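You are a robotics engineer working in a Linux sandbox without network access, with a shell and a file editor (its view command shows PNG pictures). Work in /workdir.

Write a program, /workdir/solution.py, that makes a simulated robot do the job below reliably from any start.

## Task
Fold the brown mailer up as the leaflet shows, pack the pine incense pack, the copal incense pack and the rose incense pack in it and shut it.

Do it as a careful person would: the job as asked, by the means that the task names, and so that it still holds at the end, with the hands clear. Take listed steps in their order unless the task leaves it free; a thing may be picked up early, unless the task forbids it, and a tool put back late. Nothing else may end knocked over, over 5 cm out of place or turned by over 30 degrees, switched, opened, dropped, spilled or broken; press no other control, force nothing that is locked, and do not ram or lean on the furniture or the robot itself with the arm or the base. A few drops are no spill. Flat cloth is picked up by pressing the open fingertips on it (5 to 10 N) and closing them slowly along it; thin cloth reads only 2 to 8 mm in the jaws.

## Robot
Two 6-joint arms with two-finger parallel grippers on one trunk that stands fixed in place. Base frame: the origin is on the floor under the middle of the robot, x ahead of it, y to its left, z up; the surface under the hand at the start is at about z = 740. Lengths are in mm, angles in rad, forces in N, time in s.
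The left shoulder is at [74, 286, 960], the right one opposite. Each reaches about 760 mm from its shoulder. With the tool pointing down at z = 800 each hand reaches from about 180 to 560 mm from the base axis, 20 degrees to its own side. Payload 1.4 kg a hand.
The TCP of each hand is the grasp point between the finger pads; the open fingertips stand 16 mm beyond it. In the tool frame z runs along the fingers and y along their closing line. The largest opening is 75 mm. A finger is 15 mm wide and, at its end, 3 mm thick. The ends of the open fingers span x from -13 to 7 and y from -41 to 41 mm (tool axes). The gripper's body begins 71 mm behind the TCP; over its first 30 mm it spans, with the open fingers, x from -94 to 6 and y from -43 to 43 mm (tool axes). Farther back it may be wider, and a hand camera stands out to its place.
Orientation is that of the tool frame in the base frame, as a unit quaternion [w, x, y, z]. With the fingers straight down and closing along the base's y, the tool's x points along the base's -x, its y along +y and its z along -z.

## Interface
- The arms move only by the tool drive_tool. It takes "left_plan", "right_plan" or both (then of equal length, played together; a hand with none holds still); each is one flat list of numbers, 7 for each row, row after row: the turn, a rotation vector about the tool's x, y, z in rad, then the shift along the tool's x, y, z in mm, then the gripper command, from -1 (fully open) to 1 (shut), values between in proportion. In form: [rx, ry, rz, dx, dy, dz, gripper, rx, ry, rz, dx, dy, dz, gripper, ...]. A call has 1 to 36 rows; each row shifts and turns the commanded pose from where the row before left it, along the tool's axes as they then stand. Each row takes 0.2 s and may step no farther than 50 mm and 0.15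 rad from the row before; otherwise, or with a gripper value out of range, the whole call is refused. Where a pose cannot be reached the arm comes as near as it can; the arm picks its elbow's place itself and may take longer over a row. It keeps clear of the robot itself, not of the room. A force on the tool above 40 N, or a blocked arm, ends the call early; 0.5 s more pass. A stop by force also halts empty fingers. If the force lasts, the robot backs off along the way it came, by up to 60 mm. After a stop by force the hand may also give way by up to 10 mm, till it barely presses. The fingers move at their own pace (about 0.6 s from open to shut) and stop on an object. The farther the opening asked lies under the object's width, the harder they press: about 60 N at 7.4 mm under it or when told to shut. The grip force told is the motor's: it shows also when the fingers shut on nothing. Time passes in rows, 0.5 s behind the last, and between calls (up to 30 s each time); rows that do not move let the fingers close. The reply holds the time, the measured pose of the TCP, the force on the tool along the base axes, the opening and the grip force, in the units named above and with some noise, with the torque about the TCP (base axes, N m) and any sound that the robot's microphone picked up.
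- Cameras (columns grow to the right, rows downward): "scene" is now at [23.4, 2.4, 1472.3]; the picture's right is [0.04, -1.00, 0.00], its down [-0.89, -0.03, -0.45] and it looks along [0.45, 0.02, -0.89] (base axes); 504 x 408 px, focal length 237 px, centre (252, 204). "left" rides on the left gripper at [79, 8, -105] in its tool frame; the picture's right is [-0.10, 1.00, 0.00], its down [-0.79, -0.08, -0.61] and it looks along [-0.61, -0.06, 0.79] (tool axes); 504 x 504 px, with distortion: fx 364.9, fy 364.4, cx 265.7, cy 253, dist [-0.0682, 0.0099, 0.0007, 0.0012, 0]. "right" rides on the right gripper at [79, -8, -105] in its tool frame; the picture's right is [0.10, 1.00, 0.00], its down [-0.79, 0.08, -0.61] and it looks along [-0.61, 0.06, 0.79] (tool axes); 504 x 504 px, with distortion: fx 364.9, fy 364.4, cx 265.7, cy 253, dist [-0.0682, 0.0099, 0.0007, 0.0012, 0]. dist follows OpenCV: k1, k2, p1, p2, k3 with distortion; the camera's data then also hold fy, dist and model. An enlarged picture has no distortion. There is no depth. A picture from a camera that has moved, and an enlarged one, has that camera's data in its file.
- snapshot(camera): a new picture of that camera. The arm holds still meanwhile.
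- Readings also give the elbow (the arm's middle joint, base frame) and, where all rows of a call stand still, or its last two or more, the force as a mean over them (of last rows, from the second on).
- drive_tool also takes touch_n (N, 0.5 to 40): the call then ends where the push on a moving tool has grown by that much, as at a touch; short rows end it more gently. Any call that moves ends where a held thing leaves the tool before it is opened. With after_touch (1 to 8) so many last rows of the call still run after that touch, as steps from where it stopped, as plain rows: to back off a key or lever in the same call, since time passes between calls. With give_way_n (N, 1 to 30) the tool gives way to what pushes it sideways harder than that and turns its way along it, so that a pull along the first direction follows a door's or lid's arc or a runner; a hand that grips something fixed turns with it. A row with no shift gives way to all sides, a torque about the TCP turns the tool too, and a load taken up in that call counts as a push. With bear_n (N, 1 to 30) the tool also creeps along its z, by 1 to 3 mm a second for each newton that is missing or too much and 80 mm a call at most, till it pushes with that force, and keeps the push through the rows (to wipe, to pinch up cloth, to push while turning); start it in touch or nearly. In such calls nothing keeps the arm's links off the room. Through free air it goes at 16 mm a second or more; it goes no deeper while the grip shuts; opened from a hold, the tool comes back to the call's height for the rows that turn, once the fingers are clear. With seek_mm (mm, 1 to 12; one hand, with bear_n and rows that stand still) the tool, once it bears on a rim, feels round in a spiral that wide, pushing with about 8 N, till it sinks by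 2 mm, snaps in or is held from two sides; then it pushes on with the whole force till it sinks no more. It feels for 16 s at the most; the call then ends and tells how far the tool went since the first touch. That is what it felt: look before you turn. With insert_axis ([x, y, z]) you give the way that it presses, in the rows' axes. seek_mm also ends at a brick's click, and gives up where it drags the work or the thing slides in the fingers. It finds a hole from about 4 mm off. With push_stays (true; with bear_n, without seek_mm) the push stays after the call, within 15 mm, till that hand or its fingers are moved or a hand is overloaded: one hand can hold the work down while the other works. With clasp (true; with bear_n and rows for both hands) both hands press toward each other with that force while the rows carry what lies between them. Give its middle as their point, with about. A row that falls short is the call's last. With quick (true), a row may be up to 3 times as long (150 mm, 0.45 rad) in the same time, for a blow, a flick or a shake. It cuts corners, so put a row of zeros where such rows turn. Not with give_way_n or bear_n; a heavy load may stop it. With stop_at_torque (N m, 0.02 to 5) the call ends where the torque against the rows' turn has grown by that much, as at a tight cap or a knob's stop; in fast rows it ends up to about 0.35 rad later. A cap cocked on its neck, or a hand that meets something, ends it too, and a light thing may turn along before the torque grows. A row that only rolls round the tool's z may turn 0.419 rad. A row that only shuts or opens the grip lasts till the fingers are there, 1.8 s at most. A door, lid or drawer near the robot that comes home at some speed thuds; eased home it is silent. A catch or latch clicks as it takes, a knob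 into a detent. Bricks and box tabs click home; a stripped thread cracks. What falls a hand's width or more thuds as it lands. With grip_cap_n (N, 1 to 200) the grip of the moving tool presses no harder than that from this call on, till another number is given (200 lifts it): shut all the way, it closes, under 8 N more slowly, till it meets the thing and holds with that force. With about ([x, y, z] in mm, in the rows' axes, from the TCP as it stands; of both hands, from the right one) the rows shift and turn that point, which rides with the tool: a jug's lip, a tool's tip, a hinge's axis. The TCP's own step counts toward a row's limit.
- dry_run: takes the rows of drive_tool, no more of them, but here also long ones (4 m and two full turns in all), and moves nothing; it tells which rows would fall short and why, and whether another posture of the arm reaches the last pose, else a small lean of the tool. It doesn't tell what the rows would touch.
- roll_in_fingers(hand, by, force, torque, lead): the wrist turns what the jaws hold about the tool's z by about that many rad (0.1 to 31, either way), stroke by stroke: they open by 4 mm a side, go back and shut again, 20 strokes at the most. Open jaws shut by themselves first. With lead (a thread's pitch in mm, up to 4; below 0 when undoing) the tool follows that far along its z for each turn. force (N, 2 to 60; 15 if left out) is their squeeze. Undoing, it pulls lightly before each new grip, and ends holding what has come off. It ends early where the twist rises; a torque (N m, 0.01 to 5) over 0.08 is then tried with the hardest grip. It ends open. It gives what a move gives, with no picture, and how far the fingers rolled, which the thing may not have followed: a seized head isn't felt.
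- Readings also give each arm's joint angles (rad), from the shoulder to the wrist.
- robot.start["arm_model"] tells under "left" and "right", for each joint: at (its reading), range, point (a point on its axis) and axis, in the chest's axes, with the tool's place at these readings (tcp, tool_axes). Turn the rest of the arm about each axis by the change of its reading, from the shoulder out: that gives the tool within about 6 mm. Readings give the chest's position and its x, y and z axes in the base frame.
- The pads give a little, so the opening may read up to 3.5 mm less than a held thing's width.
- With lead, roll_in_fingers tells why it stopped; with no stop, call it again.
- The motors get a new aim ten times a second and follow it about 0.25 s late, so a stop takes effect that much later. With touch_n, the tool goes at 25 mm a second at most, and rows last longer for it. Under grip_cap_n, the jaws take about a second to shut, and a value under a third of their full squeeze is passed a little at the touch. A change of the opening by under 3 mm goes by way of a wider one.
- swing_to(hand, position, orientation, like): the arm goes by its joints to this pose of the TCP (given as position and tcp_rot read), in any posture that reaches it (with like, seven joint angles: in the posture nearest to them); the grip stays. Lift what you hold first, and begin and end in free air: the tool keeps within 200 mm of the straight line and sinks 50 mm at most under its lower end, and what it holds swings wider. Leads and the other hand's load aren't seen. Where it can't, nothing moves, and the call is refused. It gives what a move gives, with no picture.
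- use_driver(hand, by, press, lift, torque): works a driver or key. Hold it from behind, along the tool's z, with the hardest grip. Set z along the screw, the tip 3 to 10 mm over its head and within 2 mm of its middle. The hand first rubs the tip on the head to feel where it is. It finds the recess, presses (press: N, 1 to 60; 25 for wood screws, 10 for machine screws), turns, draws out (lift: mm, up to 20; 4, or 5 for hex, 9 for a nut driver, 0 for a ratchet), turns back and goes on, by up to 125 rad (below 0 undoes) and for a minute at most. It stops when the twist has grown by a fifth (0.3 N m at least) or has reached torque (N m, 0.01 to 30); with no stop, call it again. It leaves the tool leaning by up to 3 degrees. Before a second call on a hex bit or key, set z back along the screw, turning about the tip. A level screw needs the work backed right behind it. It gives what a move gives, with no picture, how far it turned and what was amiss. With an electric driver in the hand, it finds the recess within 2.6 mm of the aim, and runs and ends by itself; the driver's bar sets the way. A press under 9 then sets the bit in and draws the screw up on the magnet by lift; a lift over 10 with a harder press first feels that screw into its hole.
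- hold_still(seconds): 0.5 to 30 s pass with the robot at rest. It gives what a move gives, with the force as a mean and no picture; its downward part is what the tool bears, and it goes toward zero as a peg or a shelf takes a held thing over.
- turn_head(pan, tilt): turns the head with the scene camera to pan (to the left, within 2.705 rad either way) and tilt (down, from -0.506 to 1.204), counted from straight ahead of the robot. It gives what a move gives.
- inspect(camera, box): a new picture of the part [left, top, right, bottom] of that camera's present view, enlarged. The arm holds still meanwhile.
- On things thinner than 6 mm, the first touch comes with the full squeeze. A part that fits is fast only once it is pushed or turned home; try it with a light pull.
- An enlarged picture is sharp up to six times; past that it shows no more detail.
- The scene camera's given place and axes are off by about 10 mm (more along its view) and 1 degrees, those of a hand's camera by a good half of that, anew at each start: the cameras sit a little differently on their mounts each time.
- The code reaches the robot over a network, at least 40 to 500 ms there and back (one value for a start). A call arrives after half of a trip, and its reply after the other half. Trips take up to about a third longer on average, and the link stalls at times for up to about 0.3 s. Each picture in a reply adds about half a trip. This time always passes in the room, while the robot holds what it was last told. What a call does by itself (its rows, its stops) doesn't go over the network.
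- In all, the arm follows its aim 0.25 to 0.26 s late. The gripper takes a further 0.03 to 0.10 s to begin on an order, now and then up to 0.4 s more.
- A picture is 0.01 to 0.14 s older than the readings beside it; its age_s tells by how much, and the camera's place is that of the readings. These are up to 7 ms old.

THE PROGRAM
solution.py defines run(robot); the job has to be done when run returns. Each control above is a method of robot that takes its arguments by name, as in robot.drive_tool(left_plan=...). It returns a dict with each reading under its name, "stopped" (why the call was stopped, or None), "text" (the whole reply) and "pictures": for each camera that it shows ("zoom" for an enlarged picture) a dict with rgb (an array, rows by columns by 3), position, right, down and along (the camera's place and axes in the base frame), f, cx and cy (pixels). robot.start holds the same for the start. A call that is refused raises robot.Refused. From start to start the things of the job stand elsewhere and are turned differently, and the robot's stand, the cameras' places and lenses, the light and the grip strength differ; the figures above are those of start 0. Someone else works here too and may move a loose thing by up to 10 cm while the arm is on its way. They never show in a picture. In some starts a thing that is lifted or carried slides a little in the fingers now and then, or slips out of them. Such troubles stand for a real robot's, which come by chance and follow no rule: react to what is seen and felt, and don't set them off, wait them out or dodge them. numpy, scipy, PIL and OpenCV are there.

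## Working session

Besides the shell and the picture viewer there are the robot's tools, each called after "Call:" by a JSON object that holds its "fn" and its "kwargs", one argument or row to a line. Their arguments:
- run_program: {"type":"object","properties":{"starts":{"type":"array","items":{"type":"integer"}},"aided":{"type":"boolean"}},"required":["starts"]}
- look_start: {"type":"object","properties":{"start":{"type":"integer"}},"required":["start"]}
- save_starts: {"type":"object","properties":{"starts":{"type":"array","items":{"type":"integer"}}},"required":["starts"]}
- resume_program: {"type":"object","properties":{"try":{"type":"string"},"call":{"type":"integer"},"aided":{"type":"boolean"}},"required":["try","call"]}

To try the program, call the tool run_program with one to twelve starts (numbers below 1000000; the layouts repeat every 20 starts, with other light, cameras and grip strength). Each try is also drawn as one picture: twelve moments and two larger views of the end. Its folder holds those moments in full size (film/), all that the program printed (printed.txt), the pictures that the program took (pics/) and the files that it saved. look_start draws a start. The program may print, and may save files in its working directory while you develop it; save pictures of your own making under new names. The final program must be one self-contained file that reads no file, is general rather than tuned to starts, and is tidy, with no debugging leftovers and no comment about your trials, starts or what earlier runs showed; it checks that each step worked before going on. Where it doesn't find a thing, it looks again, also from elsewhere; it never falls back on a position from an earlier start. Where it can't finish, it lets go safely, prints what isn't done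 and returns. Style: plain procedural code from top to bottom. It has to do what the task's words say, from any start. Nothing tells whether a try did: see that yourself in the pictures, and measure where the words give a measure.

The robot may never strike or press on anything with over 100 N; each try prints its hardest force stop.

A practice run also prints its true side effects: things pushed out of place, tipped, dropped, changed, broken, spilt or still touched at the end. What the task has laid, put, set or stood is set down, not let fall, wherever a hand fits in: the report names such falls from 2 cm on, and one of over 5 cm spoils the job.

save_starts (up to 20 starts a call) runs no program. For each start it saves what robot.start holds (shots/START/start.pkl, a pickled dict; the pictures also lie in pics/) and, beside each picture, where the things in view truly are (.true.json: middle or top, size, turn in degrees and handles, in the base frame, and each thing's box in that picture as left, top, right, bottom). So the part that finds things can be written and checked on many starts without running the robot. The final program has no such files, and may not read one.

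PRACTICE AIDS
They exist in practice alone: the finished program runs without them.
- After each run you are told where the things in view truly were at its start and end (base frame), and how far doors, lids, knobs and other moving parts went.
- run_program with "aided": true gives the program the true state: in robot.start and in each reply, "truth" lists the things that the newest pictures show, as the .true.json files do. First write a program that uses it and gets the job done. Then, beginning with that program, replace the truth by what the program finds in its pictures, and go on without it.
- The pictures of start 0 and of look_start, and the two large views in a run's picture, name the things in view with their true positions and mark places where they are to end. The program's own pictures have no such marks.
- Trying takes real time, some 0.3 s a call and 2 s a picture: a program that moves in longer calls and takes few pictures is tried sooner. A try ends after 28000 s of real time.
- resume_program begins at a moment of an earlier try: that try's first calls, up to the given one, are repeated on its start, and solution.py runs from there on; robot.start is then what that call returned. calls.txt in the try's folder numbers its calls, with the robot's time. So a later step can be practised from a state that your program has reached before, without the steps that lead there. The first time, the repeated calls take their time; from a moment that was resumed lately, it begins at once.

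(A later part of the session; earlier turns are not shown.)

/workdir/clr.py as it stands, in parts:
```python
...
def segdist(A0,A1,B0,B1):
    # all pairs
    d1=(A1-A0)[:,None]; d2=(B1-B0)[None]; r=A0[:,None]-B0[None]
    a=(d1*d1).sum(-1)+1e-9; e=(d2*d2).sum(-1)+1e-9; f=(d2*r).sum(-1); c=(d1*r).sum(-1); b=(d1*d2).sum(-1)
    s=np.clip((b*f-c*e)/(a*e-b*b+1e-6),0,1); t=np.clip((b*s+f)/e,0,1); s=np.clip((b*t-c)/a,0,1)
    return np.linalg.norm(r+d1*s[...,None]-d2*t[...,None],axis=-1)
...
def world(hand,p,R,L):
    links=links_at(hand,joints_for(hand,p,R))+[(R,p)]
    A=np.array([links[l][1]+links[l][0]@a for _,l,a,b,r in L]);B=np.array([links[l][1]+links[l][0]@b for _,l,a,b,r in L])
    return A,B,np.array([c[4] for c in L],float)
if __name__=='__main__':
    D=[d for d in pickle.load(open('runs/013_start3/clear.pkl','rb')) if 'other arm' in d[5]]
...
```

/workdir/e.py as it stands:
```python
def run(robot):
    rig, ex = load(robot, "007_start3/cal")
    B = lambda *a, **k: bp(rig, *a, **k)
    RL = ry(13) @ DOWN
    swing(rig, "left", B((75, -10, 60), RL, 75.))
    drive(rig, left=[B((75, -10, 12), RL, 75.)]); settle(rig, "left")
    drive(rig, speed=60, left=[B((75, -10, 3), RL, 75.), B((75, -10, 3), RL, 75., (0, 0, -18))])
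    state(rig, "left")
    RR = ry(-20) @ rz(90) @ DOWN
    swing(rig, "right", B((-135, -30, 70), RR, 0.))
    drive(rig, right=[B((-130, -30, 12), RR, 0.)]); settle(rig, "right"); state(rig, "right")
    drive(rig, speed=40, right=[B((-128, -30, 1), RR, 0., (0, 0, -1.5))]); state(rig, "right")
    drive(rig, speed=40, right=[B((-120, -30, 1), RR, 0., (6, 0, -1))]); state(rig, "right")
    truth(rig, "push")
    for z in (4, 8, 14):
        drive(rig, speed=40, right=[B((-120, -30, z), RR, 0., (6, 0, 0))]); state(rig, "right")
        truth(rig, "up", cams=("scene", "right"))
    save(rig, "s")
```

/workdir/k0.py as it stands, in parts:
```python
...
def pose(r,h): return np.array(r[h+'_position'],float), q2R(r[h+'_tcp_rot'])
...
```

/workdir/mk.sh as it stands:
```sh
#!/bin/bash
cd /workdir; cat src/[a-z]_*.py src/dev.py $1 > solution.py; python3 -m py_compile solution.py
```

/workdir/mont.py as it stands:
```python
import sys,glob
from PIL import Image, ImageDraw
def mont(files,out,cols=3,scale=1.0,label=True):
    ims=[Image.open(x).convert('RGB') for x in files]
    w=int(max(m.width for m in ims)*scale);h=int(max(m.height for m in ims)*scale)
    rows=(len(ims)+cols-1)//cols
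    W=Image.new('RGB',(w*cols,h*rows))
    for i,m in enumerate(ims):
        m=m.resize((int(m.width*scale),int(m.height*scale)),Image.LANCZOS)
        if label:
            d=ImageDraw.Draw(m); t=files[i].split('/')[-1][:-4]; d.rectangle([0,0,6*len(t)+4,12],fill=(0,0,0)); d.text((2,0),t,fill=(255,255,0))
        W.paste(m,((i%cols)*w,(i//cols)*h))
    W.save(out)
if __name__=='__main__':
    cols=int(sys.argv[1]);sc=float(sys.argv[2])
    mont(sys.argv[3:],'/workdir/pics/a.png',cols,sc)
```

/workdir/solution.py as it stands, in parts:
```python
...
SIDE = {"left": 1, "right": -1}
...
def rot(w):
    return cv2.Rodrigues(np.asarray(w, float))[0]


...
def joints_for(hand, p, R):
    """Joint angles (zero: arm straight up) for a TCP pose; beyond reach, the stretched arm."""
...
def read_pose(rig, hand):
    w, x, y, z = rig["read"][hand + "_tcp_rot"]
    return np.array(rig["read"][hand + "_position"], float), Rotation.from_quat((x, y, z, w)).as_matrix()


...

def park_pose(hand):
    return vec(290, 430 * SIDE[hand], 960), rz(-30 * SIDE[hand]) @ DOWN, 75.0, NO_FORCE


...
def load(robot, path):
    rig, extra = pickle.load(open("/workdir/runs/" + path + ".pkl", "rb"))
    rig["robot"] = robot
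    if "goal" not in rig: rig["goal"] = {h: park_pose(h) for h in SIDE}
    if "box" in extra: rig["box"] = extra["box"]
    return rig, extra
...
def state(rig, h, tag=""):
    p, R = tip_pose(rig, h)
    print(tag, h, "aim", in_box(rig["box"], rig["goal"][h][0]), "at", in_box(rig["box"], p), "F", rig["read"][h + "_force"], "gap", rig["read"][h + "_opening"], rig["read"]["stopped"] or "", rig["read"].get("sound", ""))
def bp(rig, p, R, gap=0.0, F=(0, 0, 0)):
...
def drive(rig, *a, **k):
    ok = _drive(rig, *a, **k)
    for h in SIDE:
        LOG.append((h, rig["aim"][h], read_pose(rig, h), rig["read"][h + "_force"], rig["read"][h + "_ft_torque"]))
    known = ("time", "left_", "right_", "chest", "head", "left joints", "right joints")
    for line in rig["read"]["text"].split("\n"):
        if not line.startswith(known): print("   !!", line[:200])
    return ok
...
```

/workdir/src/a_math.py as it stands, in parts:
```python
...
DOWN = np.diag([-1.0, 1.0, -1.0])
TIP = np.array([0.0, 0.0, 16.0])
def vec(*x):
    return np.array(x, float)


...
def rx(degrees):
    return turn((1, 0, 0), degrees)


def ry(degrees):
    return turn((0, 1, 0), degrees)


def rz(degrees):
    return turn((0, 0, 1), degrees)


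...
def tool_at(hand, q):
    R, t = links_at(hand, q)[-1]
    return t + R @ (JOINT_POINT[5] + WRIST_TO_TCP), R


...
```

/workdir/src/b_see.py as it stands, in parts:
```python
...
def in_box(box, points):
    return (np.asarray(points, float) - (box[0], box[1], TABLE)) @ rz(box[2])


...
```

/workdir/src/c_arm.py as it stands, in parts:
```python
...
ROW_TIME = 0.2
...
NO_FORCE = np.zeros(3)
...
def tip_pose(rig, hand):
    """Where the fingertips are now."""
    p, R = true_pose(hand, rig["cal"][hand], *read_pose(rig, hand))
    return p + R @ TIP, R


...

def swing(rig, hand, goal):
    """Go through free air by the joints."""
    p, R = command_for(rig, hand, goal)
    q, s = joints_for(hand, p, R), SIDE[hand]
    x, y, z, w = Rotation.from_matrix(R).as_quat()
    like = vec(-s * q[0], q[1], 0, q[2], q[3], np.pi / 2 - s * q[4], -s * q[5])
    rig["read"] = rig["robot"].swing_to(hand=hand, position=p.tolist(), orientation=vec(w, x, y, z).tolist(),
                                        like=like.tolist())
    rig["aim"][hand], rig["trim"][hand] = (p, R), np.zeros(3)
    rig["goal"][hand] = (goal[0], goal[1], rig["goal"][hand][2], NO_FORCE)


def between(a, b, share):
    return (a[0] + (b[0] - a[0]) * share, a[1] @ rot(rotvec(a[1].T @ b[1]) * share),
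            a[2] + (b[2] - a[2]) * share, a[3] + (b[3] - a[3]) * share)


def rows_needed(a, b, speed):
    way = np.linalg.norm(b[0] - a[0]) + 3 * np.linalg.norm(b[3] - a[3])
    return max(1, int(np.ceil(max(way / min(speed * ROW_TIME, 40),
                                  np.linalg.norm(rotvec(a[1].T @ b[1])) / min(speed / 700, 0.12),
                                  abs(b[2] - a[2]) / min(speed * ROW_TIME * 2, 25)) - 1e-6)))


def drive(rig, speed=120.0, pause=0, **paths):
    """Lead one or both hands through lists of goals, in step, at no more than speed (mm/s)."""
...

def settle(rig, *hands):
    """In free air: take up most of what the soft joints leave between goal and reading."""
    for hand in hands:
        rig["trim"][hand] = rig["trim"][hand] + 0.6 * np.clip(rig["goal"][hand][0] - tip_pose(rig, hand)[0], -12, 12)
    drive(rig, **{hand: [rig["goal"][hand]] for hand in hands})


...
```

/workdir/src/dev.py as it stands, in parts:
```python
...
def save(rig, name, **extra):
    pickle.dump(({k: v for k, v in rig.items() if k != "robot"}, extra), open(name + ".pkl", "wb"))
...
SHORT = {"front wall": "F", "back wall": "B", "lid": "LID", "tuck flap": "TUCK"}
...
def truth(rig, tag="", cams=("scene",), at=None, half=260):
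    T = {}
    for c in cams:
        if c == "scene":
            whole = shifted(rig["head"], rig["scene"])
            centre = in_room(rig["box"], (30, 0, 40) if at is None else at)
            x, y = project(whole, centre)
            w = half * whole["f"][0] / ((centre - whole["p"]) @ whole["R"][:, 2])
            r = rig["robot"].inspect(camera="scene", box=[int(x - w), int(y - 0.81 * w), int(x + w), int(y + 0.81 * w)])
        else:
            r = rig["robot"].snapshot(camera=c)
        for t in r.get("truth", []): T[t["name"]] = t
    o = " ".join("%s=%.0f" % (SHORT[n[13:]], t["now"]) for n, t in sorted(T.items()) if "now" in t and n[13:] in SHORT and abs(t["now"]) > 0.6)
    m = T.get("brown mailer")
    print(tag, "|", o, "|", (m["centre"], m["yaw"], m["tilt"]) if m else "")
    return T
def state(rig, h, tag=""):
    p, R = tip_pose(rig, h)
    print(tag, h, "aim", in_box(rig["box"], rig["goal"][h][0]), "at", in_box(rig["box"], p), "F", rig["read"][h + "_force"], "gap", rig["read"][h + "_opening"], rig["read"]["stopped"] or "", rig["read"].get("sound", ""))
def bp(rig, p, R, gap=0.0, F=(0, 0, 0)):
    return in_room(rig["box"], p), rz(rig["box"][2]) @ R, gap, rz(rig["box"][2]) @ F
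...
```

```bash
cd /workdir && cat > fake.py <<'E'
"""Offline run of solution.py against a perfect robot: reports reach and clearance."""
import sys, numpy as np, runpy, clr
from scipy.spatial.transform import Rotation
G = runpy.run_path('solution.py'); g = G['run'].__globals__
def capsules(hand, gap):
    s = clr.SIDE[hand]; h = gap / 2; L = []
    for k in (-1, 1):
        L += [('fs', 6, (2, k*(h+2), 14), (-2, k*(h+10), -55), 4), ('fb', 6, (-3, k*(h+2), 14), (-70, k*(h+10), -62), 4), ('rail', 6, (-44+k*34, -28, -86), (-44+k*34, 28, -86), 12)]
    L += [('motor', 6, (-44, 0, -105), (-44, 0, -150), 28), ('stalk', 6, (-10, 0, -135), (80, 8*s, -115), 5), ('cam', 6, (80, 8*s, -115), (80, 8*s, -115), 20),
          ('j5', 3, (-40, 0, 583), (-105, 0, 583), 37), ('l4', 3, (-80, 0, 583), (-40, 0, 509), 30), ('j4', 2, (-40, -12, 509), (-40, 12, 509), 42), ('fore', 2, (-40, 0, 509), (-40, 0, 310), 35),
          ('upper', 1, (20, 0, 0), (20, 0, 264), 35)]
    return L
def check(pose, gap):
    W = {h: clr.world(h, *pose[h], capsules(h, gap[h])) for h in pose}; o = {}
    a, b = W['left'], W['right']; d = clr.segdist(a[0], a[1], b[0], b[1]) - a[2][:, None] - b[2][None]
    i, j = np.unravel_index(d.argmin(), d.shape); N = [c[0] for c in capsules('left', 0)]
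    o['arms'] = (d.min(), N[i] + '-' + N[j])
    for h in pose:
        q = clr.joints_for(h, *pose[h]); m = np.minimum(q - clr.JOINT_LOW, clr.JOINT_HIGH - q); m[2] = min(m[2], q[2] - 0.3)
        o[h[0] + 'reach'] = (np.degrees(m.min()), 'J%d' % (m.argmin() + 1))
        P = np.r_[W[h][0][:-1], W[h][1][:-1]]; r = np.r_[W[h][2][:-1], W[h][2][:-1]]
        d = np.maximum(P[:, 0] - 160, P[:, 2] - 850) - r
        o[h[0] + 'plate'] = (d.min(), N[d.argmin() % (len(N) - 1)])
    return o
class Fake:
    class Refused(Exception): pass
    def __init__(s):
        s.pose = {h: (g['park_pose'](h)[0] + (0, 0, 16), g['park_pose'](h)[1]) for h in clr.SIDE}; s.gap = {h: 75. for h in clr.SIDE}; s.t = 0; s.n = 0
        s.start = s.reply()
    def reply(s):
        r = {'stopped': None, 'text': 'time', 'time': s.t}
        for h, (p, R) in s.pose.items():
            x, y, z, w = Rotation.from_matrix(R).as_quat()
            r.update({h + '_position': p, h + '_tcp_rot': [w, x, y, z], h + '_force': [0, 0, 0], h + '_ft_torque': [0, 0, 0], h + '_opening': s.gap[h], h + '_grasp_force': 0})
        return r
    def report(s, checks, what):
        s.n += 1; bad = []
        for k, lim in (('arms', 8), ('lreach', 5), ('rreach', 5), ('lplate', 3), ('rplate', 3)):
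            v = min(c[k] for c in checks)
            if v[0] < lim: bad.append('%s %.0f %s' % (k, *v))
        if bad:
            f = sys._getframe(); L = []
            while f:
                if f.f_code.co_filename == 'solution.py' and f.f_code.co_name not in ('drive', 'swing', 'settle'): L.append('%s:%d' % (f.f_code.co_name, f.f_lineno))
                f = f.f_back
            print('  ??', what, L[:2], '; '.join(bad))
    def swing_to(s, hand, position, orientation, like=None):
        w, x, y, z = orientation; s.pose[hand] = (np.array(position), Rotation.from_quat((x, y, z, w)).as_matrix())
        s.report([check(s.pose, s.gap)], 'swing'); s.t += 2; return s.reply()
    def drive_tool(s, left_plan=None, right_plan=None, **k):
        plans = {h: np.reshape(p, (-1, 7)) for h, p in (('left', left_plan), ('right', right_plan)) if p is not None}; C = []
        for i in range(len(next(iter(plans.values())))):
            for h, rows in plans.items():
                p, R = s.pose[h]; r = rows[i]; s.pose[h] = (p + R @ r[3:6], R @ clr.rot(r[:3])); s.gap[h] = (1 - r[6]) * 37.5
                if np.linalg.norm(r[:3]) > .15 or np.linalg.norm(r[3:6]) > 50: print('  ?? row too long', r)
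            C.append(check(s.pose, s.gap)); s.t += .2
        s.report(C, 'drive'); s.t += .6; return s.reply()
    def hold_still(s, seconds): s.t += seconds; return s.reply()
if __name__ == '__main__':
    R = Fake(); load = g['load']
    def fload(robot, path):
        rig, ex = load(robot, path)
        for h in clr.SIDE: R.pose[h] = rig['aim'][h]; R.gap[h] = rig['goal'][h][2]
        return rig, ex
    g.update(load=fload, truth=lambda *a, **k: {}, state=lambda *a, **k: 0, save=lambda *a, **k: 0)
    G['run'](R); print('fake ok, %.0f s, %d calls' % (R.t, R.n))
E
sed -i 's/RL = ry(13) @ DOWN/RL = rz(50) @ ry(13) @ DOWN/; s/(75, -10,/(62, 0,/g' e.py; ./mk.sh e.py; python3 fake.py
```

```text
  ?? drive ['run:637'] rplate 1 rail
  ?? drive ['run:637'] rplate 3 rail
fake ok, 14 s, 12 calls
```

```bash
cd /workdir && sed -i 's/RR = ry(-20)/RR = ry(-15)/' e.py; ./mk.sh e.py; python3 fake.py
```

```text
fake ok, 14 s, 12 calls
```

Call:
{"fn": "resume_program", "kwargs": {
  "try": "007_start3",
  "call": 188,
  "aided": true
}}

```text
start 3: the program crashed; ended at 179 s after 5 calls; force stops 0; side effects: order mailer is still touched; order mailer back is still touched; picture: runs/016_start3/film.png
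truly, at the start (base frame, mm): brown mailer middle [362.0, -10.0, 741.0], turned -93.0 degrees; pine incense pack middle [450.0, 313.0, 748.0], turned -72.0 degrees; brown mailer inside top [366.0, -10.0, 743.0], turned -93.0 degrees; copal incense pack middle [530.0, -226.0, 748.0], turned -79.0 degrees; rose incense pack middle [392.0, -311.0, 748.0], turned -89.0 degrees; brown mailer right inner wall middle [352.0, -236.0, 741.0], turned to -0.0 degrees (shut 90.0, open 0.0); brown mailer right wall top middle [353.0, -198.0, 741.0], turned to -0.0 degrees (shut 90.0, open 0.0); brown mailer right outer wall middle [355.0, -159.0, 741.0], turned to -0.0 degrees (shut 90.0, open 0.0); brown mailer right back ear middle [437.0, -145.0, 741.0], turned to 0.0 degrees (shut 90.0, open 0.0); brown mailer right front ear middle [275.0, -137.0, 741.0], turned to -0.0 degrees (shut 90.0, open 0.0); brown mailer right lid wing middle [519.0, -145.0, 741.0], turned to 0.0 degrees (shut 90.0, open 0.0); mould wall middle [377.0, -455.0, 763.0], turned -90.0 degrees; blue t-shirt middle [489.0, 640.0, 742.0], its own corners (two of the hem, then the upper outer ends) [[229.0, 822.0, 742.0], [229.0, 458.0, 743.0], [616.0, 365.0, 743.0], [616.0, 915.0, 743.0]], the middle of its top edge [713.0, 640.0, 742.0], 100% lying open; mould wall middle [346.0, -455.0, 763.0], turned -90.0 degrees; mould wall middle [408.0, -455.0, 763.0], turned -90.0 degrees; mould wall middle [315.0, -455.0, 763.0], turned -90.0 degrees
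truly, at the end (base frame, mm): brown mailer middle [362.0, -10.0, 741.0], turned -93.0 degrees; pine incense pack middle [450.0, 313.0, 748.0], turned -72.0 degrees; brown mailer inside top [366.0, -10.0, 743.0], turned -93.0 degrees; copal incense pack middle [530.0, -226.0, 748.0], turned -79.0 degrees; rose incense pack middle [392.0, -311.0, 748.0], turned -89.0 degrees; brown mailer back wall middle [445.0, -14.0, 741.0], turned to 0.0 degrees (shut 90.0, open 0.0); brown mailer lid middle [526.0, -18.0, 741.0], turned to 0.0 degrees (shut 90.0, open 0.0); brown mailer left back ear middle [449.0, 117.0, 741.0], turned to 0.0 degrees (shut 90.0, open 0.0); brown mailer right back ear middle [437.0, -145.0, 741.0], turned to 0.0 degrees (shut 90.0, open 0.0); brown mailer front wall middle [279.0, -6.0, 742.0], turned to -0.0 degrees (shut 90.0, open 0.0); brown mailer left outer wall middle [369.0, 139.0, 741.0], turned to 0.0 degrees (shut 90.0, open 0.0); brown mailer left lid wing middle [531.0, 110.0, 742.0], turned to 0.0 degrees (shut 90.0, open 0.0); brown mailer right outer wall middle [355.0, -159.0, 742.0], turned to 0.0 degrees (shut 90.0, open 0.0); brown mailer right lid wing middle [519.0, -145.0, 742.0], turned to 0.0 degrees (shut 90.0, open 0.0); brown mailer tuck flap middle [604.0, -21.0, 742.0], turned to -0.0 degrees (shut 90.0, open 0.0); brown mailer left front ear middle [286.0, 124.0, 742.0], turned to 0.0 degrees (shut 90.0, open 0.0)
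truly, parts that move: brown mailer right inner wall turns from 90 (shut) to 0 (open) degrees: -0 at the start, -0 to -0 on the way, -0 at the end; brown mailer right wall top turns from 90 (shut) to 0 (open) degrees: -0 at the start, -0 to -0 on the way, -0 at the end; brown mailer right outer wall turns from 90 (shut) to 0 (open) degrees: -0 at the start, -0 to -0 on the way, 0 at the end; brown mailer right back ear turns from 90 (shut) to 0 (open) degrees: 0 at the start, 0 to 0 on the way, 0 at the end; brown mailer right front ear turns from 90 (shut) to 0 (open) degrees: -0 at the start, -0 to -0 on the way, -0 at the end; brown mailer right lid wing turns from 90 (shut) to 0 (open) degrees: 0 at the start, 0 to 0 on the way, 0 at the end; brown mailer left inner wall turns from 90 (shut) to 0 (open) degrees: -0 at the start, -0 to -0 on the way, -0 at the end; brown mailer left wall top turns from 90 (shut) to 0 (open) degrees: -0 at the start, -0 to -0 on the way, -0 at the end
 left aim [62. -0.  3.] at [61.4  0.9  1.6] F [-4.4, 2.5, 18.8] gap 74.8  
Traceback (most recent call last):
  File "solution.py", line 636, in run
    swing(rig, "right", B((-135, -30, 70), RR, 0.))
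    ~~~~~^^^^^^^^^^^^^^^^^^^^^^^^^^^^^^^^^^^^^^^^^^
  File "solution.py", line 453, in swing
    rig["read"] = rig["robot"].swing_to(hand=hand, position=p.tolist(), orientation=vec(w, x, y, z).tolist(),
                  ~~~~~~~~~~~~~~~~~~~~~^^^^^^^^^^^^^^^^^^^^^^^^^^^^^^^^^^^^^^^^^^^^^^^^^^^^^^^^^^^^^^^^^^^^^^
Refused: it found no way there; nothing moved
```

```bash
cd /workdir && python3 - <<'E'
s=open('src/c_arm.py').read()
a=s.index('def swing(rig'); b=s.index('def between(')
s=s[:a]+s[b:]
s=s.replace('''def settle(rig''','''def travel(rig, speed=220.0, **goals):
    """A long way through free air: the tips go straight, the wrists turn as their joints allow."""
    paths = {}
    for hand, goal in goals.items():
        a, b = (joints_for(hand, g[0] - g[1] @ TIP, g[1]) for g in (rig["goal"][hand], goal))
        steps = [between(rig["goal"][hand], goal, share) + (share,) for share in (1 / 3, 2 / 3)]
        paths[hand] = [(p, tool_at(hand, a + (b - a) * share)[1], gap, NO_FORCE) for p, _, gap, _, share in steps] + [goal]
        rig["trim"][hand] = np.zeros(3)
    return drive(rig, speed, **paths)


def settle(rig''')
s=s.replace("min(speed / 700, 0.12)","min(speed / 700, 0.135)").replace("min(speed * ROW_TIME, 40)","min(speed * ROW_TIME, 42)")
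open('src/c_arm.py','w').write(s)
s=open('src/dev.py').read()
s+='''
def swing(rig, h, g): return travel(rig, **{h: g})
'''
open('src/dev.py','w').write(s)
E
sed -i "s/('drive', 'swing', 'settle')/('drive', 'swing', 'settle', 'travel')/" fake.py; ./mk.sh e.py; python3 fake.py
```

```text
fake ok, 16 s, 12 calls
```

Call:
{"fn": "resume_program", "kwargs": {
  "try": "007_start3",
  "call": 188,
  "aided": true
}}

```text
start 3: the program ran to its end; ended at 191 s after 19 calls; force stops 0; side effects: order mailer is still touched; order mailer back is still touched; picture: runs/017_start3/film.png
truly, at the start (base frame, mm): brown mailer middle [362.0, -10.0, 741.0], turned -93.0 degrees; pine incense pack middle [450.0, 313.0, 748.0], turned -72.0 degrees; brown mailer inside top [366.0, -10.0, 743.0], turned -93.0 degrees; copal incense pack middle [530.0, -226.0, 748.0], turned -79.0 degrees; rose incense pack middle [392.0, -311.0, 748.0], turned -89.0 degrees; brown mailer right inner wall middle [352.0, -236.0, 741.0], turned to -0.0 degrees (shut 90.0, open 0.0); brown mailer right wall top middle [353.0, -198.0, 741.0], turned to -0.0 degrees (shut 90.0, open 0.0); brown mailer right outer wall middle [355.0, -159.0, 741.0], turned to -0.0 degrees (shut 90.0, open 0.0); brown mailer right back ear middle [437.0, -145.0, 741.0], turned to 0.0 degrees (shut 90.0, open 0.0); brown mailer right front ear middle [275.0, -137.0, 741.0], turned to -0.0 degrees (shut 90.0, open 0.0); brown mailer right lid wing middle [519.0, -145.0, 741.0], turned to 0.0 degrees (shut 90.0, open 0.0); mould wall middle [377.0, -455.0, 763.0], turned -90.0 degrees; blue t-shirt middle [489.0, 640.0, 742.0], its own corners (two of the hem, then the upper outer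 ends) [[229.0, 822.0, 742.0], [229.0, 458.0, 743.0], [616.0, 365.0, 743.0], [616.0, 915.0, 743.0]], the middle of its top edge [713.0, 640.0, 742.0], 100% lying open; mould wall middle [346.0, -455.0, 763.0], turned -90.0 degrees; mould wall middle [408.0, -455.0, 763.0], turned -90.0 degrees; mould wall middle [315.0, -455.0, 763.0], turned -90.0 degrees
truly, at the end (base frame, mm): brown mailer middle [362.0, -10.0, 741.0], turned -93.0 degrees; pine incense pack middle [450.0, 313.0, 748.0], turned -72.0 degrees; brown mailer inside top [366.0, -10.0, 743.0], turned -93.0 degrees; copal incense pack middle [530.0, -226.0, 748.0], turned -79.0 degrees; rose incense pack middle [392.0, -311.0, 748.0], turned -89.0 degrees; brown mailer back wall middle [445.0, -14.0, 741.0], turned to 0.0 degrees (shut 90.0, open 0.0); brown mailer front wall middle [279.0, -7.0, 742.0], turned to 1.2 degrees (shut 90.0, open 0.0); brown mailer lid middle [526.0, -18.0, 741.0], turned to 0.0 degrees (shut 90.0, open 0.0); brown mailer right front ear middle [275.0, -137.0, 742.0], turned to -0.0 degrees (shut 90.0, open 0.0); brown mailer left back ear middle [449.0, 117.0, 741.0], turned to 0.0 degrees (shut 90.0, open 0.0); brown mailer right back ear middle [437.0, -145.0, 741.0], turned to 0.0 degrees (shut 90.0, open 0.0); brown mailer left outer wall middle [369.0, 139.0, 741.0], turned to 0.0 degrees (shut 90.0, open 0.0); brown mailer left lid wing middle [531.0, 110.0, 742.0], turned to 0.0 degrees (shut 90.0, open 0.0); brown mailer left front ear middle [286.0, 124.0, 742.0], turned to 0.0 degrees (shut 90.0, open 0.0); brown mailer right outer wall middle [355.0, -159.0, 742.0], turned to 0.0 degrees (shut 90.0, open 0.0); brown mailer right lid wing middle [519.0, -145.0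, 742.0], turned to 0.0 degrees (shut 90.0, open 0.0)
truly, parts that move: brown mailer right inner wall turns from 90 (shut) to 0 (open) degrees: -0 at the start, -0 to -0 on the way, -0 at the end; brown mailer right wall top turns from 90 (shut) to 0 (open) degrees: -0 at the start, -0 to -0 on the way, -0 at the end; brown mailer right outer wall turns from 90 (shut) to 0 (open) degrees: -0 at the start, -0 to -0 on the way, 0 at the end; brown mailer right back ear turns from 90 (shut) to 0 (open) degrees: 0 at the start, 0 to 0 on the way, 0 at the end; brown mailer right front ear turns from 90 (shut) to 0 (open) degrees: -0 at the start, -0 to -0 on the way, -0 at the end; brown mailer right lid wing turns from 90 (shut) to 0 (open) degrees: 0 at the start, 0 to 0 on the way, 0 at the end; brown mailer left inner wall turns from 90 (shut) to 0 (open) degrees: -0 at the start, -0 to -0 on the way, -0 at the end; brown mailer left wall top turns from 90 (shut) to 0 (open) degrees: -0 at the start, -0 to -0 on the way, -0 at the end
 left aim [62. -0.  3.] at [61.8  2.9  1.7] F [3.1, -1.5, 19.6] gap 75.1  
 right aim [-130.  -30.   12.] at [-130.8  -29.2   12.7] F [-0.5, -0.5, 1.0] gap 0.0  
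 right aim [-128.  -30.    1.] at [-130.1  -31.7    1.1] F [-1.7, -1.3, 5.0] gap 0.0  
 right aim [-120.  -30.    1.] at [-117.8  -29.6    2. ] F [-4.2, 3.0, -1.0] gap 0.0  
push |  | ([362.0, -10.0, 741.0], -93.0, 0)
 right aim [-120.  -30.    4.] at [-117.9  -29.7    2.1] F [-6.4, 0.7, -1.5] gap 0.0  
up |  | ([362.0, -10.0, 741.0], -93.0, 0)
 right aim [-120.  -30.    8.] at [-117.8  -29.4    4.9] F [-3.4, 2.3, -2.2] gap 0.0  
up | F=2 | ([362.0, -10.0, 741.0], -93.0, 0)
 right aim [-120.  -30.   14.] at [-101.3  -27.3   17.2] F [-0.4, 0.5, 0.4] gap 0.0  
up | F=1 | ([362.0, -10.0, 741.0], -93.0, 0)
```

```bash
cd /workdir && cat >> src/dev.py <<'E'
def fg(rig, p, R, gap, side, F=(0, 0, 0)):
    return bp(rig, vec(*p) - R @ (0, side * gap / 2, 0), R, gap, F)
E
cat > e.py <<'E'
def run(robot):
    rig, ex = load(robot, "007_start3/cal")
    B = lambda *a, **k: bp(rig, *a, **k)
    RL = rz(50) @ ry(13) @ DOWN
    RR = ry(-20) @ rz(90) @ DOWN
    f = lambda u, z, F=(0, 0, 0), R=RR: fg(rig, (u, -30, z), R, 40., 1, F)
    travel(rig, left=B((62, 0, 60), RL, 75.), right=f(-130, 70))
    drive(rig, left=[B((62, 0, 12), RL, 75.)], right=[f(-128, 12)]); settle(rig, "left", "right")
    drive(rig, speed=60, left=[B((62, 0, 3), RL, 75.), B((62, 0, 3), RL, 75., (0, 0, -22))], right=[f(-126, 1, (0, 0, -1))])
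    state(rig, "left"); state(rig, "right")
    drive(rig, speed=40, right=[f(-118.5, 1, (8, 0, -1))]); state(rig, "right")
    truth(rig, "push", cams=("right",))
    drive(rig, speed=40, right=[f(-118, 10, (8, 0, 3))]); state(rig, "right")
    truth(rig, "up", cams=("right",))
    drive(rig, speed=40, right=[f(-112, 16, (0, 0, 2))]); state(rig, "right")
    truth(rig, "up", cams=("right",))
    drive(rig, speed=40, right=[f(-135, 10)]); state(rig, "right")
    truth(rig, "off", cams=("right",))
    save(rig, "s")
E
./mk.sh e.py; python3 fake.py
```

```text
fake ok, 13 s, 8 calls
```

Call:
{"fn": "resume_program", "kwargs": {
  "try": "007_start3",
  "call": 188,
  "aided": true
}}

```text
start 3: the program ran to its end; ended at 187 s after 12 calls; force stops 0; side effects: order mailer is still touched; order mailer back is still touched; picture: runs/018_start3/film.png
truly, at the start (base frame, mm): brown mailer middle [362.0, -10.0, 741.0], turned -93.0 degrees; pine incense pack middle [450.0, 313.0, 748.0], turned -72.0 degrees; brown mailer inside top [366.0, -10.0, 743.0], turned -93.0 degrees; copal incense pack middle [530.0, -226.0, 748.0], turned -79.0 degrees; rose incense pack middle [392.0, -311.0, 748.0], turned -89.0 degrees; brown mailer right inner wall middle [352.0, -236.0, 741.0], turned to -0.0 degrees (shut 90.0, open 0.0); brown mailer right wall top middle [353.0, -198.0, 741.0], turned to -0.0 degrees (shut 90.0, open 0.0); brown mailer right outer wall middle [355.0, -159.0, 741.0], turned to -0.0 degrees (shut 90.0, open 0.0); brown mailer right back ear middle [437.0, -145.0, 741.0], turned to 0.0 degrees (shut 90.0, open 0.0); brown mailer right front ear middle [275.0, -137.0, 741.0], turned to -0.0 degrees (shut 90.0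, open 0.0); brown mailer right lid wing middle [519.0, -145.0, 741.0], turned to 0.0 degrees (shut 90.0, open 0.0); mould wall middle [377.0, -455.0, 763.0], turned -90.0 degrees; blue t-shirt middle [489.0, 640.0, 742.0], its own corners (two of the hem, then the upper outer ends) [[229.0, 822.0, 742.0], [229.0, 458.0, 743.0], [616.0, 365.0, 743.0], [616.0, 915.0, 743.0]], the middle of its top edge [713.0, 640.0, 742.0], 100% lying open; mould wall middle [346.0, -455.0, 763.0], turned -90.0 degrees; mould wall middle [408.0, -455.0, 763.0], turned -90.0 degrees; mould wall middle [315.0, -455.0, 763.0], turned -90.0 degrees
truly, at the end (base frame, mm): brown mailer middle [362.0, -10.0, 741.0], turned -93.0 degrees; pine incense pack middle [450.0, 313.0, 748.0], turned -72.0 degrees; brown mailer inside top [366.0, -10.0, 743.0], turned -93.0 degrees; copal incense pack middle [530.0, -226.0, 748.0], turned -79.0 degrees; rose incense pack middle [392.0, -311.0, 748.0], turned -89.0 degrees; brown mailer back wall middle [445.0, -14.0, 741.0], turned to 0.0 degrees (shut 90.0, open 0.0); brown mailer front wall middle [279.0, -7.0, 742.0], turned to 1.0 degrees (shut 90.0, open 0.0); brown mailer lid middle [526.0, -18.0, 741.0], turned to 0.0 degrees (shut 90.0, open 0.0); brown mailer right front ear middle [275.0, -137.0, 742.0], turned to -0.0 degrees (shut 90.0, open 0.0); brown mailer left back ear middle [449.0, 117.0, 742.0], turned to 0.1 degrees (shut 90.0, open 0.0); brown mailer right back ear middle [437.0, -145.0, 742.0], turned to 0.1 degrees (shut 90.0, open 0.0); brown mailer left lid wing middle [531.0, 110.0, 742.0], turned to 0.0 degrees (shut 90.0, open 0.0); brown mailer left outer wall middle [369.0, 139.0, 741.0], turned to 0.0 degrees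 (shut 90.0, open 0.0); brown mailer right lid wing middle [519.0, -145.0, 742.0], turned to 0.0 degrees (shut 90.0, open 0.0); brown mailer right outer wall middle [355.0, -159.0, 742.0], turned to 0.0 degrees (shut 90.0, open 0.0); brown mailer left front ear middle [286.0, 124.0, 742.0], turned to 0.0 degrees (shut 90.0, open 0.0)
truly, parts that move: brown mailer right inner wall turns from 90 (shut) to 0 (open) degrees: -0 at the start, -0 to -0 on the way, -0 at the end; brown mailer right wall top turns from 90 (shut) to 0 (open) degrees: -0 at the start, -0 to -0 on the way, -0 at the end; brown mailer right outer wall turns from 90 (shut) to 0 (open) degrees: -0 at the start, -0 to -0 on the way, 0 at the end; brown mailer right back ear turns from 90 (shut) to 0 (open) degrees: 0 at the start, 0 to 0.1 on the way, 0.1 at the end; brown mailer right front ear turns from 90 (shut) to 0 (open) degrees: -0 at the start, -0 to -0 on the way, -0 at the end; brown mailer right lid wing turns from 90 (shut) to 0 (open) degrees: 0 at the start, 0 to 0 on the way, 0 at the end; brown mailer left inner wall turns from 90 (shut) to 0 (open) degrees: -0 at the start, -0 to -0 on the way, -0 at the end; brown mailer left wall top turns from 90 (shut) to 0 (open) degrees: -0 at the start, -0 to -0 on the way, -0 at the end
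 left aim [62. -0.  3.] at [63.2  2.9  1.2] F [-3.5, 3.3, 21.0] gap 75.1  
 right aim [-107.2  -30.     7.8] at [-108.9  -29.7    8.9] F [-0.6, 0.3, 0.5] gap 40.2  
 right aim [-99.7 -30.    7.8] at [-96.7 -27.7   9.4] F [-9.2, -3.3, 2.7] gap 40.8  
push |  | ([362.0, -10.0, 741.0], -93.0, 0)
 right aim [-99.2 -30.   16.8] at [-70.4 -24.3  30.3] F [-3.3, -3.4, 0.9] gap 40.2  
up | F=1 | ([362.0, -10.0, 741.0], -93.0, 0)
 right aim [-93.2 -30.   22.8] at [-87.6 -28.7  25. ] F [-0.1, 0.5, -0.3] gap 40.2  
up | F=1 | ([362.0, -10.0, 741.0], -93.0, 0)
 right aim [-116.2  -30.    16.8] at [-113.   -29.6   16.9] F [1.0, 0.1, 1.0] gap 40.2  
off | F=1 | ([362.0, -10.0, 741.0], -93.0, 0)
```

```bash
cd /workdir && ls runs/018_start3/pics runs/017_start3/pics && python3 mont.py 3 1 runs/018_start3/pics/*[0-9]_right.png
```

```text
runs/017_start3/pics:
227_zoom.json
227_zoom.png
230_zoom.json
230_zoom.png
231_right.json
231_right.png
233_zoom.json
233_zoom.png
234_right.json
234_right.png
236_zoom.json
236_zoom.png
237_right.json
237_right.png

runs/018_start3/pics:
223_right.json
223_right.png
225_right.json
225_right.png
227_right.json
227_right.png
229_right.json
229_right.png
```

View /workdir/pics/a.png

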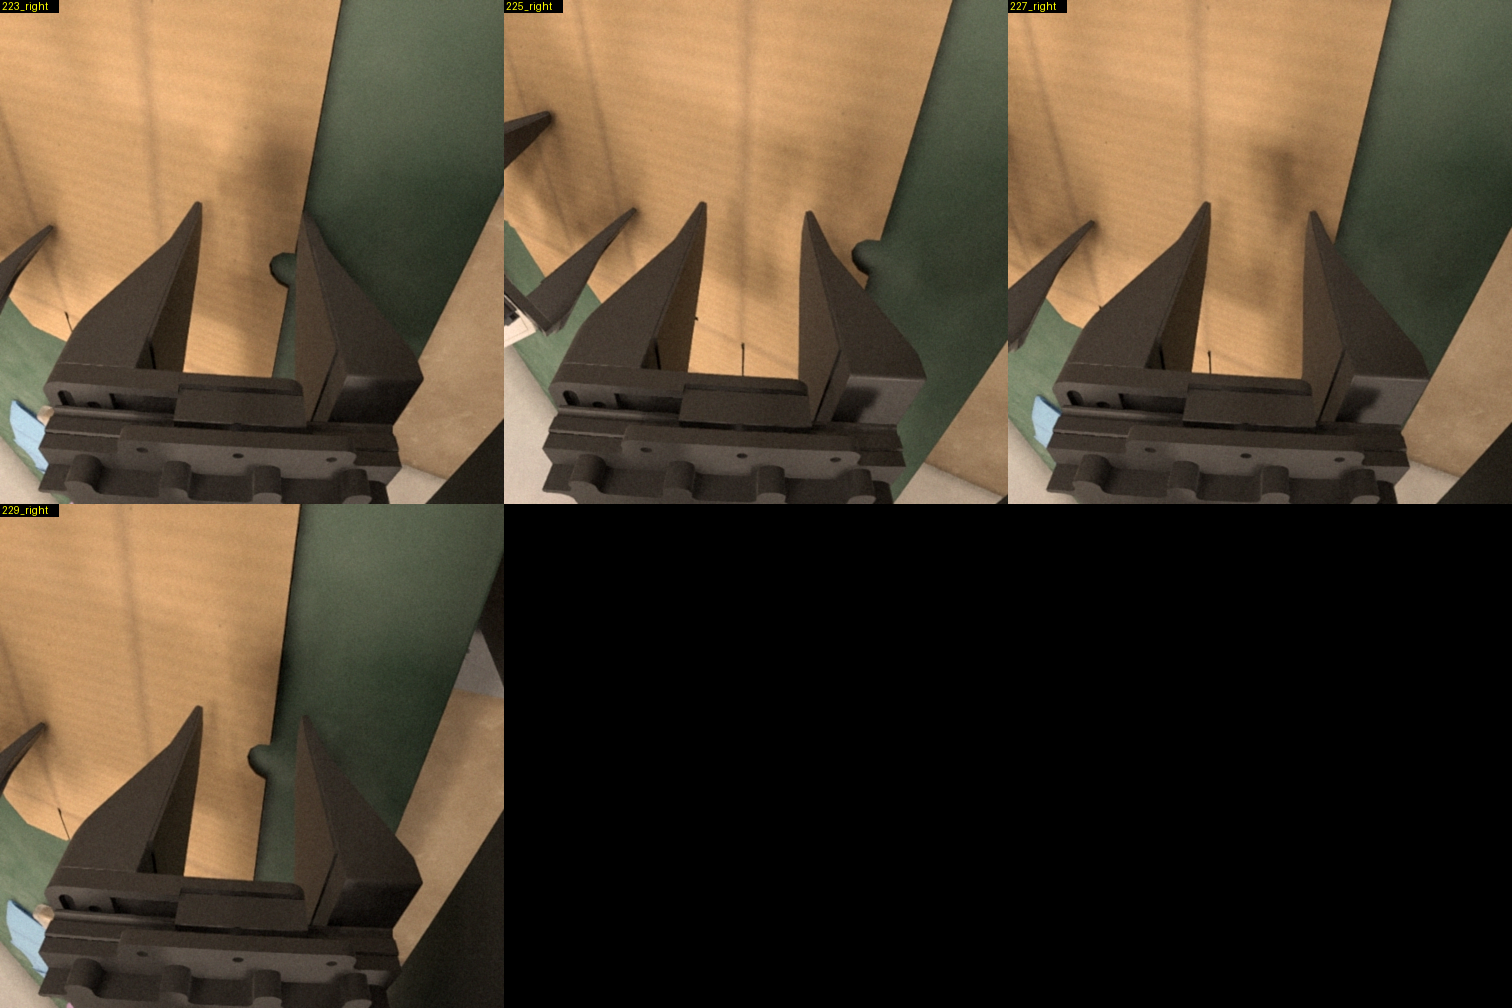

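```bash
cd /workdir && python3 - <<'E'
s=open('src/dev.py').read()
s=s.replace('"%s=%.0f" % (SHORT','"%s=%.1f" % (SHORT')
s+='''
def fstate(rig, h, side, tag=""):
    p, R = tip_pose(rig, h); g = rig["goal"][h]
    print(tag, h[0], "aim", in_box(rig["box"], g[0] + g[1] @ (0, side * g[2] / 2, 0)), "at", in_box(rig["box"], p + R @ (0, side * g[2] / 2, 0)), "F", rig["read"][h + "_force"], "gap", rig["read"][h + "_opening"], rig["read"]["stopped"] or "", end=" ")
'''
open('src/dev.py','w').write(s)
s=open('fake.py').read()
s=s.replace("state=lambda *a, **k: 0,","state=lambda *a, **k: 0, fstate=lambda *a, **k: 0,")
open('fake.py','w').write(s)
E
cat > e.py <<'E'
def run(robot):
    rig, ex = load(robot, "007_start3/cal")
    B = lambda *a, **k: bp(rig, *a, **k)
    RL = rz(50) @ ry(13) @ DOWN
    RR = ry(-20) @ rz(90) @ DOWN
    f = lambda u, z, F=(0, 0, 0), R=RR: fg(rig, (u, -30, z), R, 40., 1, F)
    travel(rig, left=B((62, 0, 60), RL, 75.), right=f(-130, 70))
    drive(rig, left=[B((62, 0, 12), RL, 75.)], right=[f(-128, 12)]); settle(rig, "left", "right")
    drive(rig, speed=60, left=[B((62, 0, 3), RL, 75.), B((62, 0, 3), RL, 75., (0, 0, -26))], right=[f(-123, 1, (0, 0, -4))])
    state(rig, "left")
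    def S(t): fstate(rig, "right", 1); truth(rig, t, cams=("right",))
    S("land")
    drive(rig, speed=40, right=[f(-118.5, 1, (12, 0, -4))], left=[B((62, 0, 3), RL, 75., (-6, 0, -26))]); S("push")
    for z, fz in ((1, -2), (1, 0), (1, 1.5), (1, 3), (2, 4), (4, 4.5), (7, 4.5), (11, 4.5)):
        drive(rig, speed=40, right=[f(-118.5, z, (12, 0, fz))]); S("up")
    drive(rig, speed=40, right=[f(-135, 10)]); S("off")
    save(rig, "s")
E
./mk.sh e.py; python3 fake.py
```

```text
  ?? drive ['run:646'] arms 7 cam-fb
  ?? drive ['run:648'] arms 3 cam-fb
  ?? drive ['run:648'] arms -0 cam-fb
  ?? drive ['run:648'] arms -3 cam-fb
  ?? drive ['run:648'] arms -5 cam-fb
  ?? drive ['run:648'] arms -7 cam-fb
  ?? drive ['run:648'] arms -8 cam-fb
  ?? drive ['run:648'] arms -8 cam-fb
  ?? drive ['run:648'] arms -8 cam-fb
  ?? drive ['run:649'] arms 2 cam-fb
fake ok, 18 s, 14 calls
```

Call:
{"fn": "resume_program", "kwargs": {
  "try": "007_start3",
  "call": 188,
  "aided": true
}}

```text
start 3: the program ran to its end; ended at 193 s after 25 calls; force stops 0; side effects: order mailer is still touched; order mailer back is still touched; picture: runs/019_start3/film.png
truly, at the start (base frame, mm): brown mailer middle [362.0, -10.0, 741.0], turned -93.0 degrees; pine incense pack middle [450.0, 313.0, 748.0], turned -72.0 degrees; brown mailer inside top [366.0, -10.0, 743.0], turned -93.0 degrees; copal incense pack middle [530.0, -226.0, 748.0], turned -79.0 degrees; rose incense pack middle [392.0, -311.0, 748.0], turned -89.0 degrees; brown mailer right inner wall middle [352.0, -236.0, 741.0], turned to -0.0 degrees (shut 90.0, open 0.0); brown mailer right wall top middle [353.0, -198.0, 741.0], turned to -0.0 degrees (shut 90.0, open 0.0); brown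 mailer right outer wall middle [355.0, -159.0, 741.0], turned to -0.0 degrees (shut 90.0, open 0.0); brown mailer right back ear middle [437.0, -145.0, 741.0], turned to 0.0 degrees (shut 90.0, open 0.0); brown mailer right front ear middle [275.0, -137.0, 741.0], turned to -0.0 degrees (shut 90.0, open 0.0); brown mailer right lid wing middle [519.0, -145.0, 741.0], turned to 0.0 degrees (shut 90.0, open 0.0); mould wall middle [377.0, -455.0, 763.0], turned -90.0 degrees; blue t-shirt middle [489.0, 640.0, 742.0], its own corners (two of the hem, then the upper outer ends) [[229.0, 822.0, 742.0], [229.0, 458.0, 743.0], [616.0, 365.0, 743.0], [616.0, 915.0, 743.0]], the middle of its top edge [713.0, 640.0, 742.0], 100% lying open; mould wall middle [346.0, -455.0, 763.0], turned -90.0 degrees; mould wall middle [408.0, -455.0, 763.0], turned -90.0 degrees; mould wall middle [315.0, -455.0, 763.0], turned -90.0 degrees
truly, at the end (base frame, mm): brown mailer middle [362.0, -10.0, 741.0], turned -93.0 degrees; pine incense pack middle [450.0, 313.0, 748.0], turned -72.0 degrees; brown mailer inside top [366.0, -10.0, 743.0], turned -93.0 degrees; copal incense pack middle [530.0, -226.0, 748.0], turned -79.0 degrees; rose incense pack middle [392.0, -311.0, 748.0], turned -89.0 degrees; brown mailer back wall middle [445.0, -14.0, 741.0], turned to -0.0 degrees (shut 90.0, open 0.0); brown mailer front wall middle [279.0, -7.0, 742.0], turned to 0.8 degrees (shut 90.0, open 0.0); brown mailer lid middle [526.0, -18.0, 741.0], turned to 0.0 degrees (shut 90.0, open 0.0); brown mailer right front ear middle [275.0, -137.0, 742.0], turned to -0.0 degrees (shut 90.0, open 0.0); brown mailer left back ear middle [449.0, 117.0, 742.0], turned to 0.1 degrees (shut 90.0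, open 0.0); brown mailer right back ear middle [437.0, -145.0, 742.0], turned to 0.1 degrees (shut 90.0, open 0.0); brown mailer left outer wall middle [369.0, 139.0, 742.0], turned to 0.0 degrees (shut 90.0, open 0.0); brown mailer left lid wing middle [531.0, 110.0, 742.0], turned to 0.1 degrees (shut 90.0, open 0.0); brown mailer right outer wall middle [355.0, -159.0, 742.0], turned to 0.0 degrees (shut 90.0, open 0.0); brown mailer right lid wing middle [519.0, -145.0, 742.0], turned to 0.0 degrees (shut 90.0, open 0.0); brown mailer left front ear middle [286.0, 124.0, 742.0], turned to 0.0 degrees (shut 90.0, open 0.0)
truly, parts that move: brown mailer right inner wall turns from 90 (shut) to 0 (open) degrees: -0 at the start, -0 to -0 on the way, -0 at the end; brown mailer right wall top turns from 90 (shut) to 0 (open) degrees: -0 at the start, -0 to -0 on the way, -0 at the end; brown mailer right outer wall turns from 90 (shut) to 0 (open) degrees: -0 at the start, -0 to -0 on the way, 0 at the end; brown mailer right back ear turns from 90 (shut) to 0 (open) degrees: 0 at the start, 0 to 0.1 on the way, 0.1 at the end; brown mailer right front ear turns from 90 (shut) to 0 (open) degrees: -0 at the start, -0 to -0 on the way, -0 at the end; brown mailer right lid wing turns from 90 (shut) to 0 (open) degrees: 0 at the start, 0 to 0 on the way, 0 at the end; brown mailer left inner wall turns from 90 (shut) to 0 (open) degrees: -0 at the start, -0 to -0 on the way, -0 at the end; brown mailer left wall top turns from 90 (shut) to 0 (open) degrees: -0 at the start, -0 to -0 on the way, -0 at the end
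 left aim [62. -0.  3.] at [61.6  3.3  0.7] F [-1.7, 0.5, 26.2] gap 75.1  
 r aim [-123.  -30.    1.] at [-128.4  -32.4    1.4] F [-2.7, -1.9, 6.4] gap 40.2  land |  | ([362.0, -10.0, 741.0], -93.0, 0)
 r aim [-118.5  -30.     1. ] at [-114.5  -28.4    2.4] F [-11.4, -1.5, 1.1] gap 41.0  push |  | ([362.0, -10.0, 741.0], -93.0, 0)
 r aim [-118.5  -30.     1. ] at [-114.5  -28.3    2.4] F [-10.2, 1.7, 1.4] gap 41.3  up |  | ([362.0, -10.0, 741.0], -93.0, 0)
 r aim [-118.5  -30.     1. ] at [-114.5  -28.2    2.5] F [-10.6, -0.2, -0.3] gap 41.3  up |  | ([362.0, -10.0, 741.0], -93.0, 0)
 r aim [-118.5  -30.     1. ] at [-114.4  -28.1    2.8] F [-10.3, -1.5, -0.9] gap 41.3  up |  | ([362.0, -10.0, 741.0], -93.0, 0)
 r aim [-118.5  -30.     1. ] at [-114.2  -28.     3.3] F [-9.6, 1.1, -0.7] gap 41.3  up |  | ([362.0, -10.0, 741.0], -93.0, 0)
 r aim [-118.5  -30.     2. ] at [-113.7  -27.9    4. ] F [-10.7, 1.9, -2.2] gap 41.3  up | F=0.9 | ([362.0, -10.0, 741.0], -93.0, 0)
 r aim [-118.5  -30.     4. ] at [-76.5 -20.2  21.9] F [0.2, -0.4, -2.0] gap 40.2  up | F=0.8 | ([362.0, -10.0, 741.0], -93.0, 0)
 r aim [-118.5  -30.     7. ] at [-68.6 -14.7  30.1] F [-0.1, -0.4, -0.4] gap 40.2  up | F=0.8 | ([362.0, -10.0, 741.0], -93.0, 0)
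 r aim [-118.5  -30.    11. ] at [-67.3 -12.3  35.3] F [1.4, 4.5, -2.5] gap 40.2  up | F=0.8 | ([362.0, -10.0, 741.0], -93.0, 0)
 r aim [-135.  -30.   10.] at [-131.1  -29.7   10.5] F [-0.5, -1.3, 1.1] gap 40.2  off | F=0.8 | ([362.0, -10.0, 741.0], -93.0, 0)
```

```bash
cd /workdir && cat > e.py <<'E'
def run(robot):
    rig, ex = load(robot, "007_start3/cal")
    B = lambda *a, **k: bp(rig, *a, **k)
    RL = rz(-10) @ ry(8) @ DOWN
    f = lambda v, z, F=(0, 0, 0), t=8: fg(rig, (-15, v, z), rx(t) @ DOWN, 40., -1, F)
    travel(rig, left=B((-15, 70, 60), RL, 50.), right=f(-268, 70))
    drive(rig, left=[B((-15, 70, 12), RL, 50.)], right=[f(-266, 12)]); settle(rig, "left", "right")
    drive(rig, speed=60, left=[B((-15, 70, 3), RL, 50.), B((-15, 70, 3), RL, 50., (0, 0, -22))], right=[f(-265, 1, (0, 0, -2))])
    state(rig, "left")
    def S(t): fstate(rig, "right", -1); truth(rig, t, cams=("right",))
    S("land")
    drive(rig, speed=40, right=[f(-260, 1, (0, 6, -2))]); S("push")
    for z, fz in ((1, 0), (2, 1), (4, 1), (7, 1), (11, 1), (16, 1), (24, 1)):
        drive(rig, speed=40, right=[f(-260 + z * z / 290, z, (0, 6, fz))]); S("up")
    save(rig, "s")
E
./mk.sh e.py; python3 fake.py
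```

```text
fake ok, 14 s, 12 calls
```

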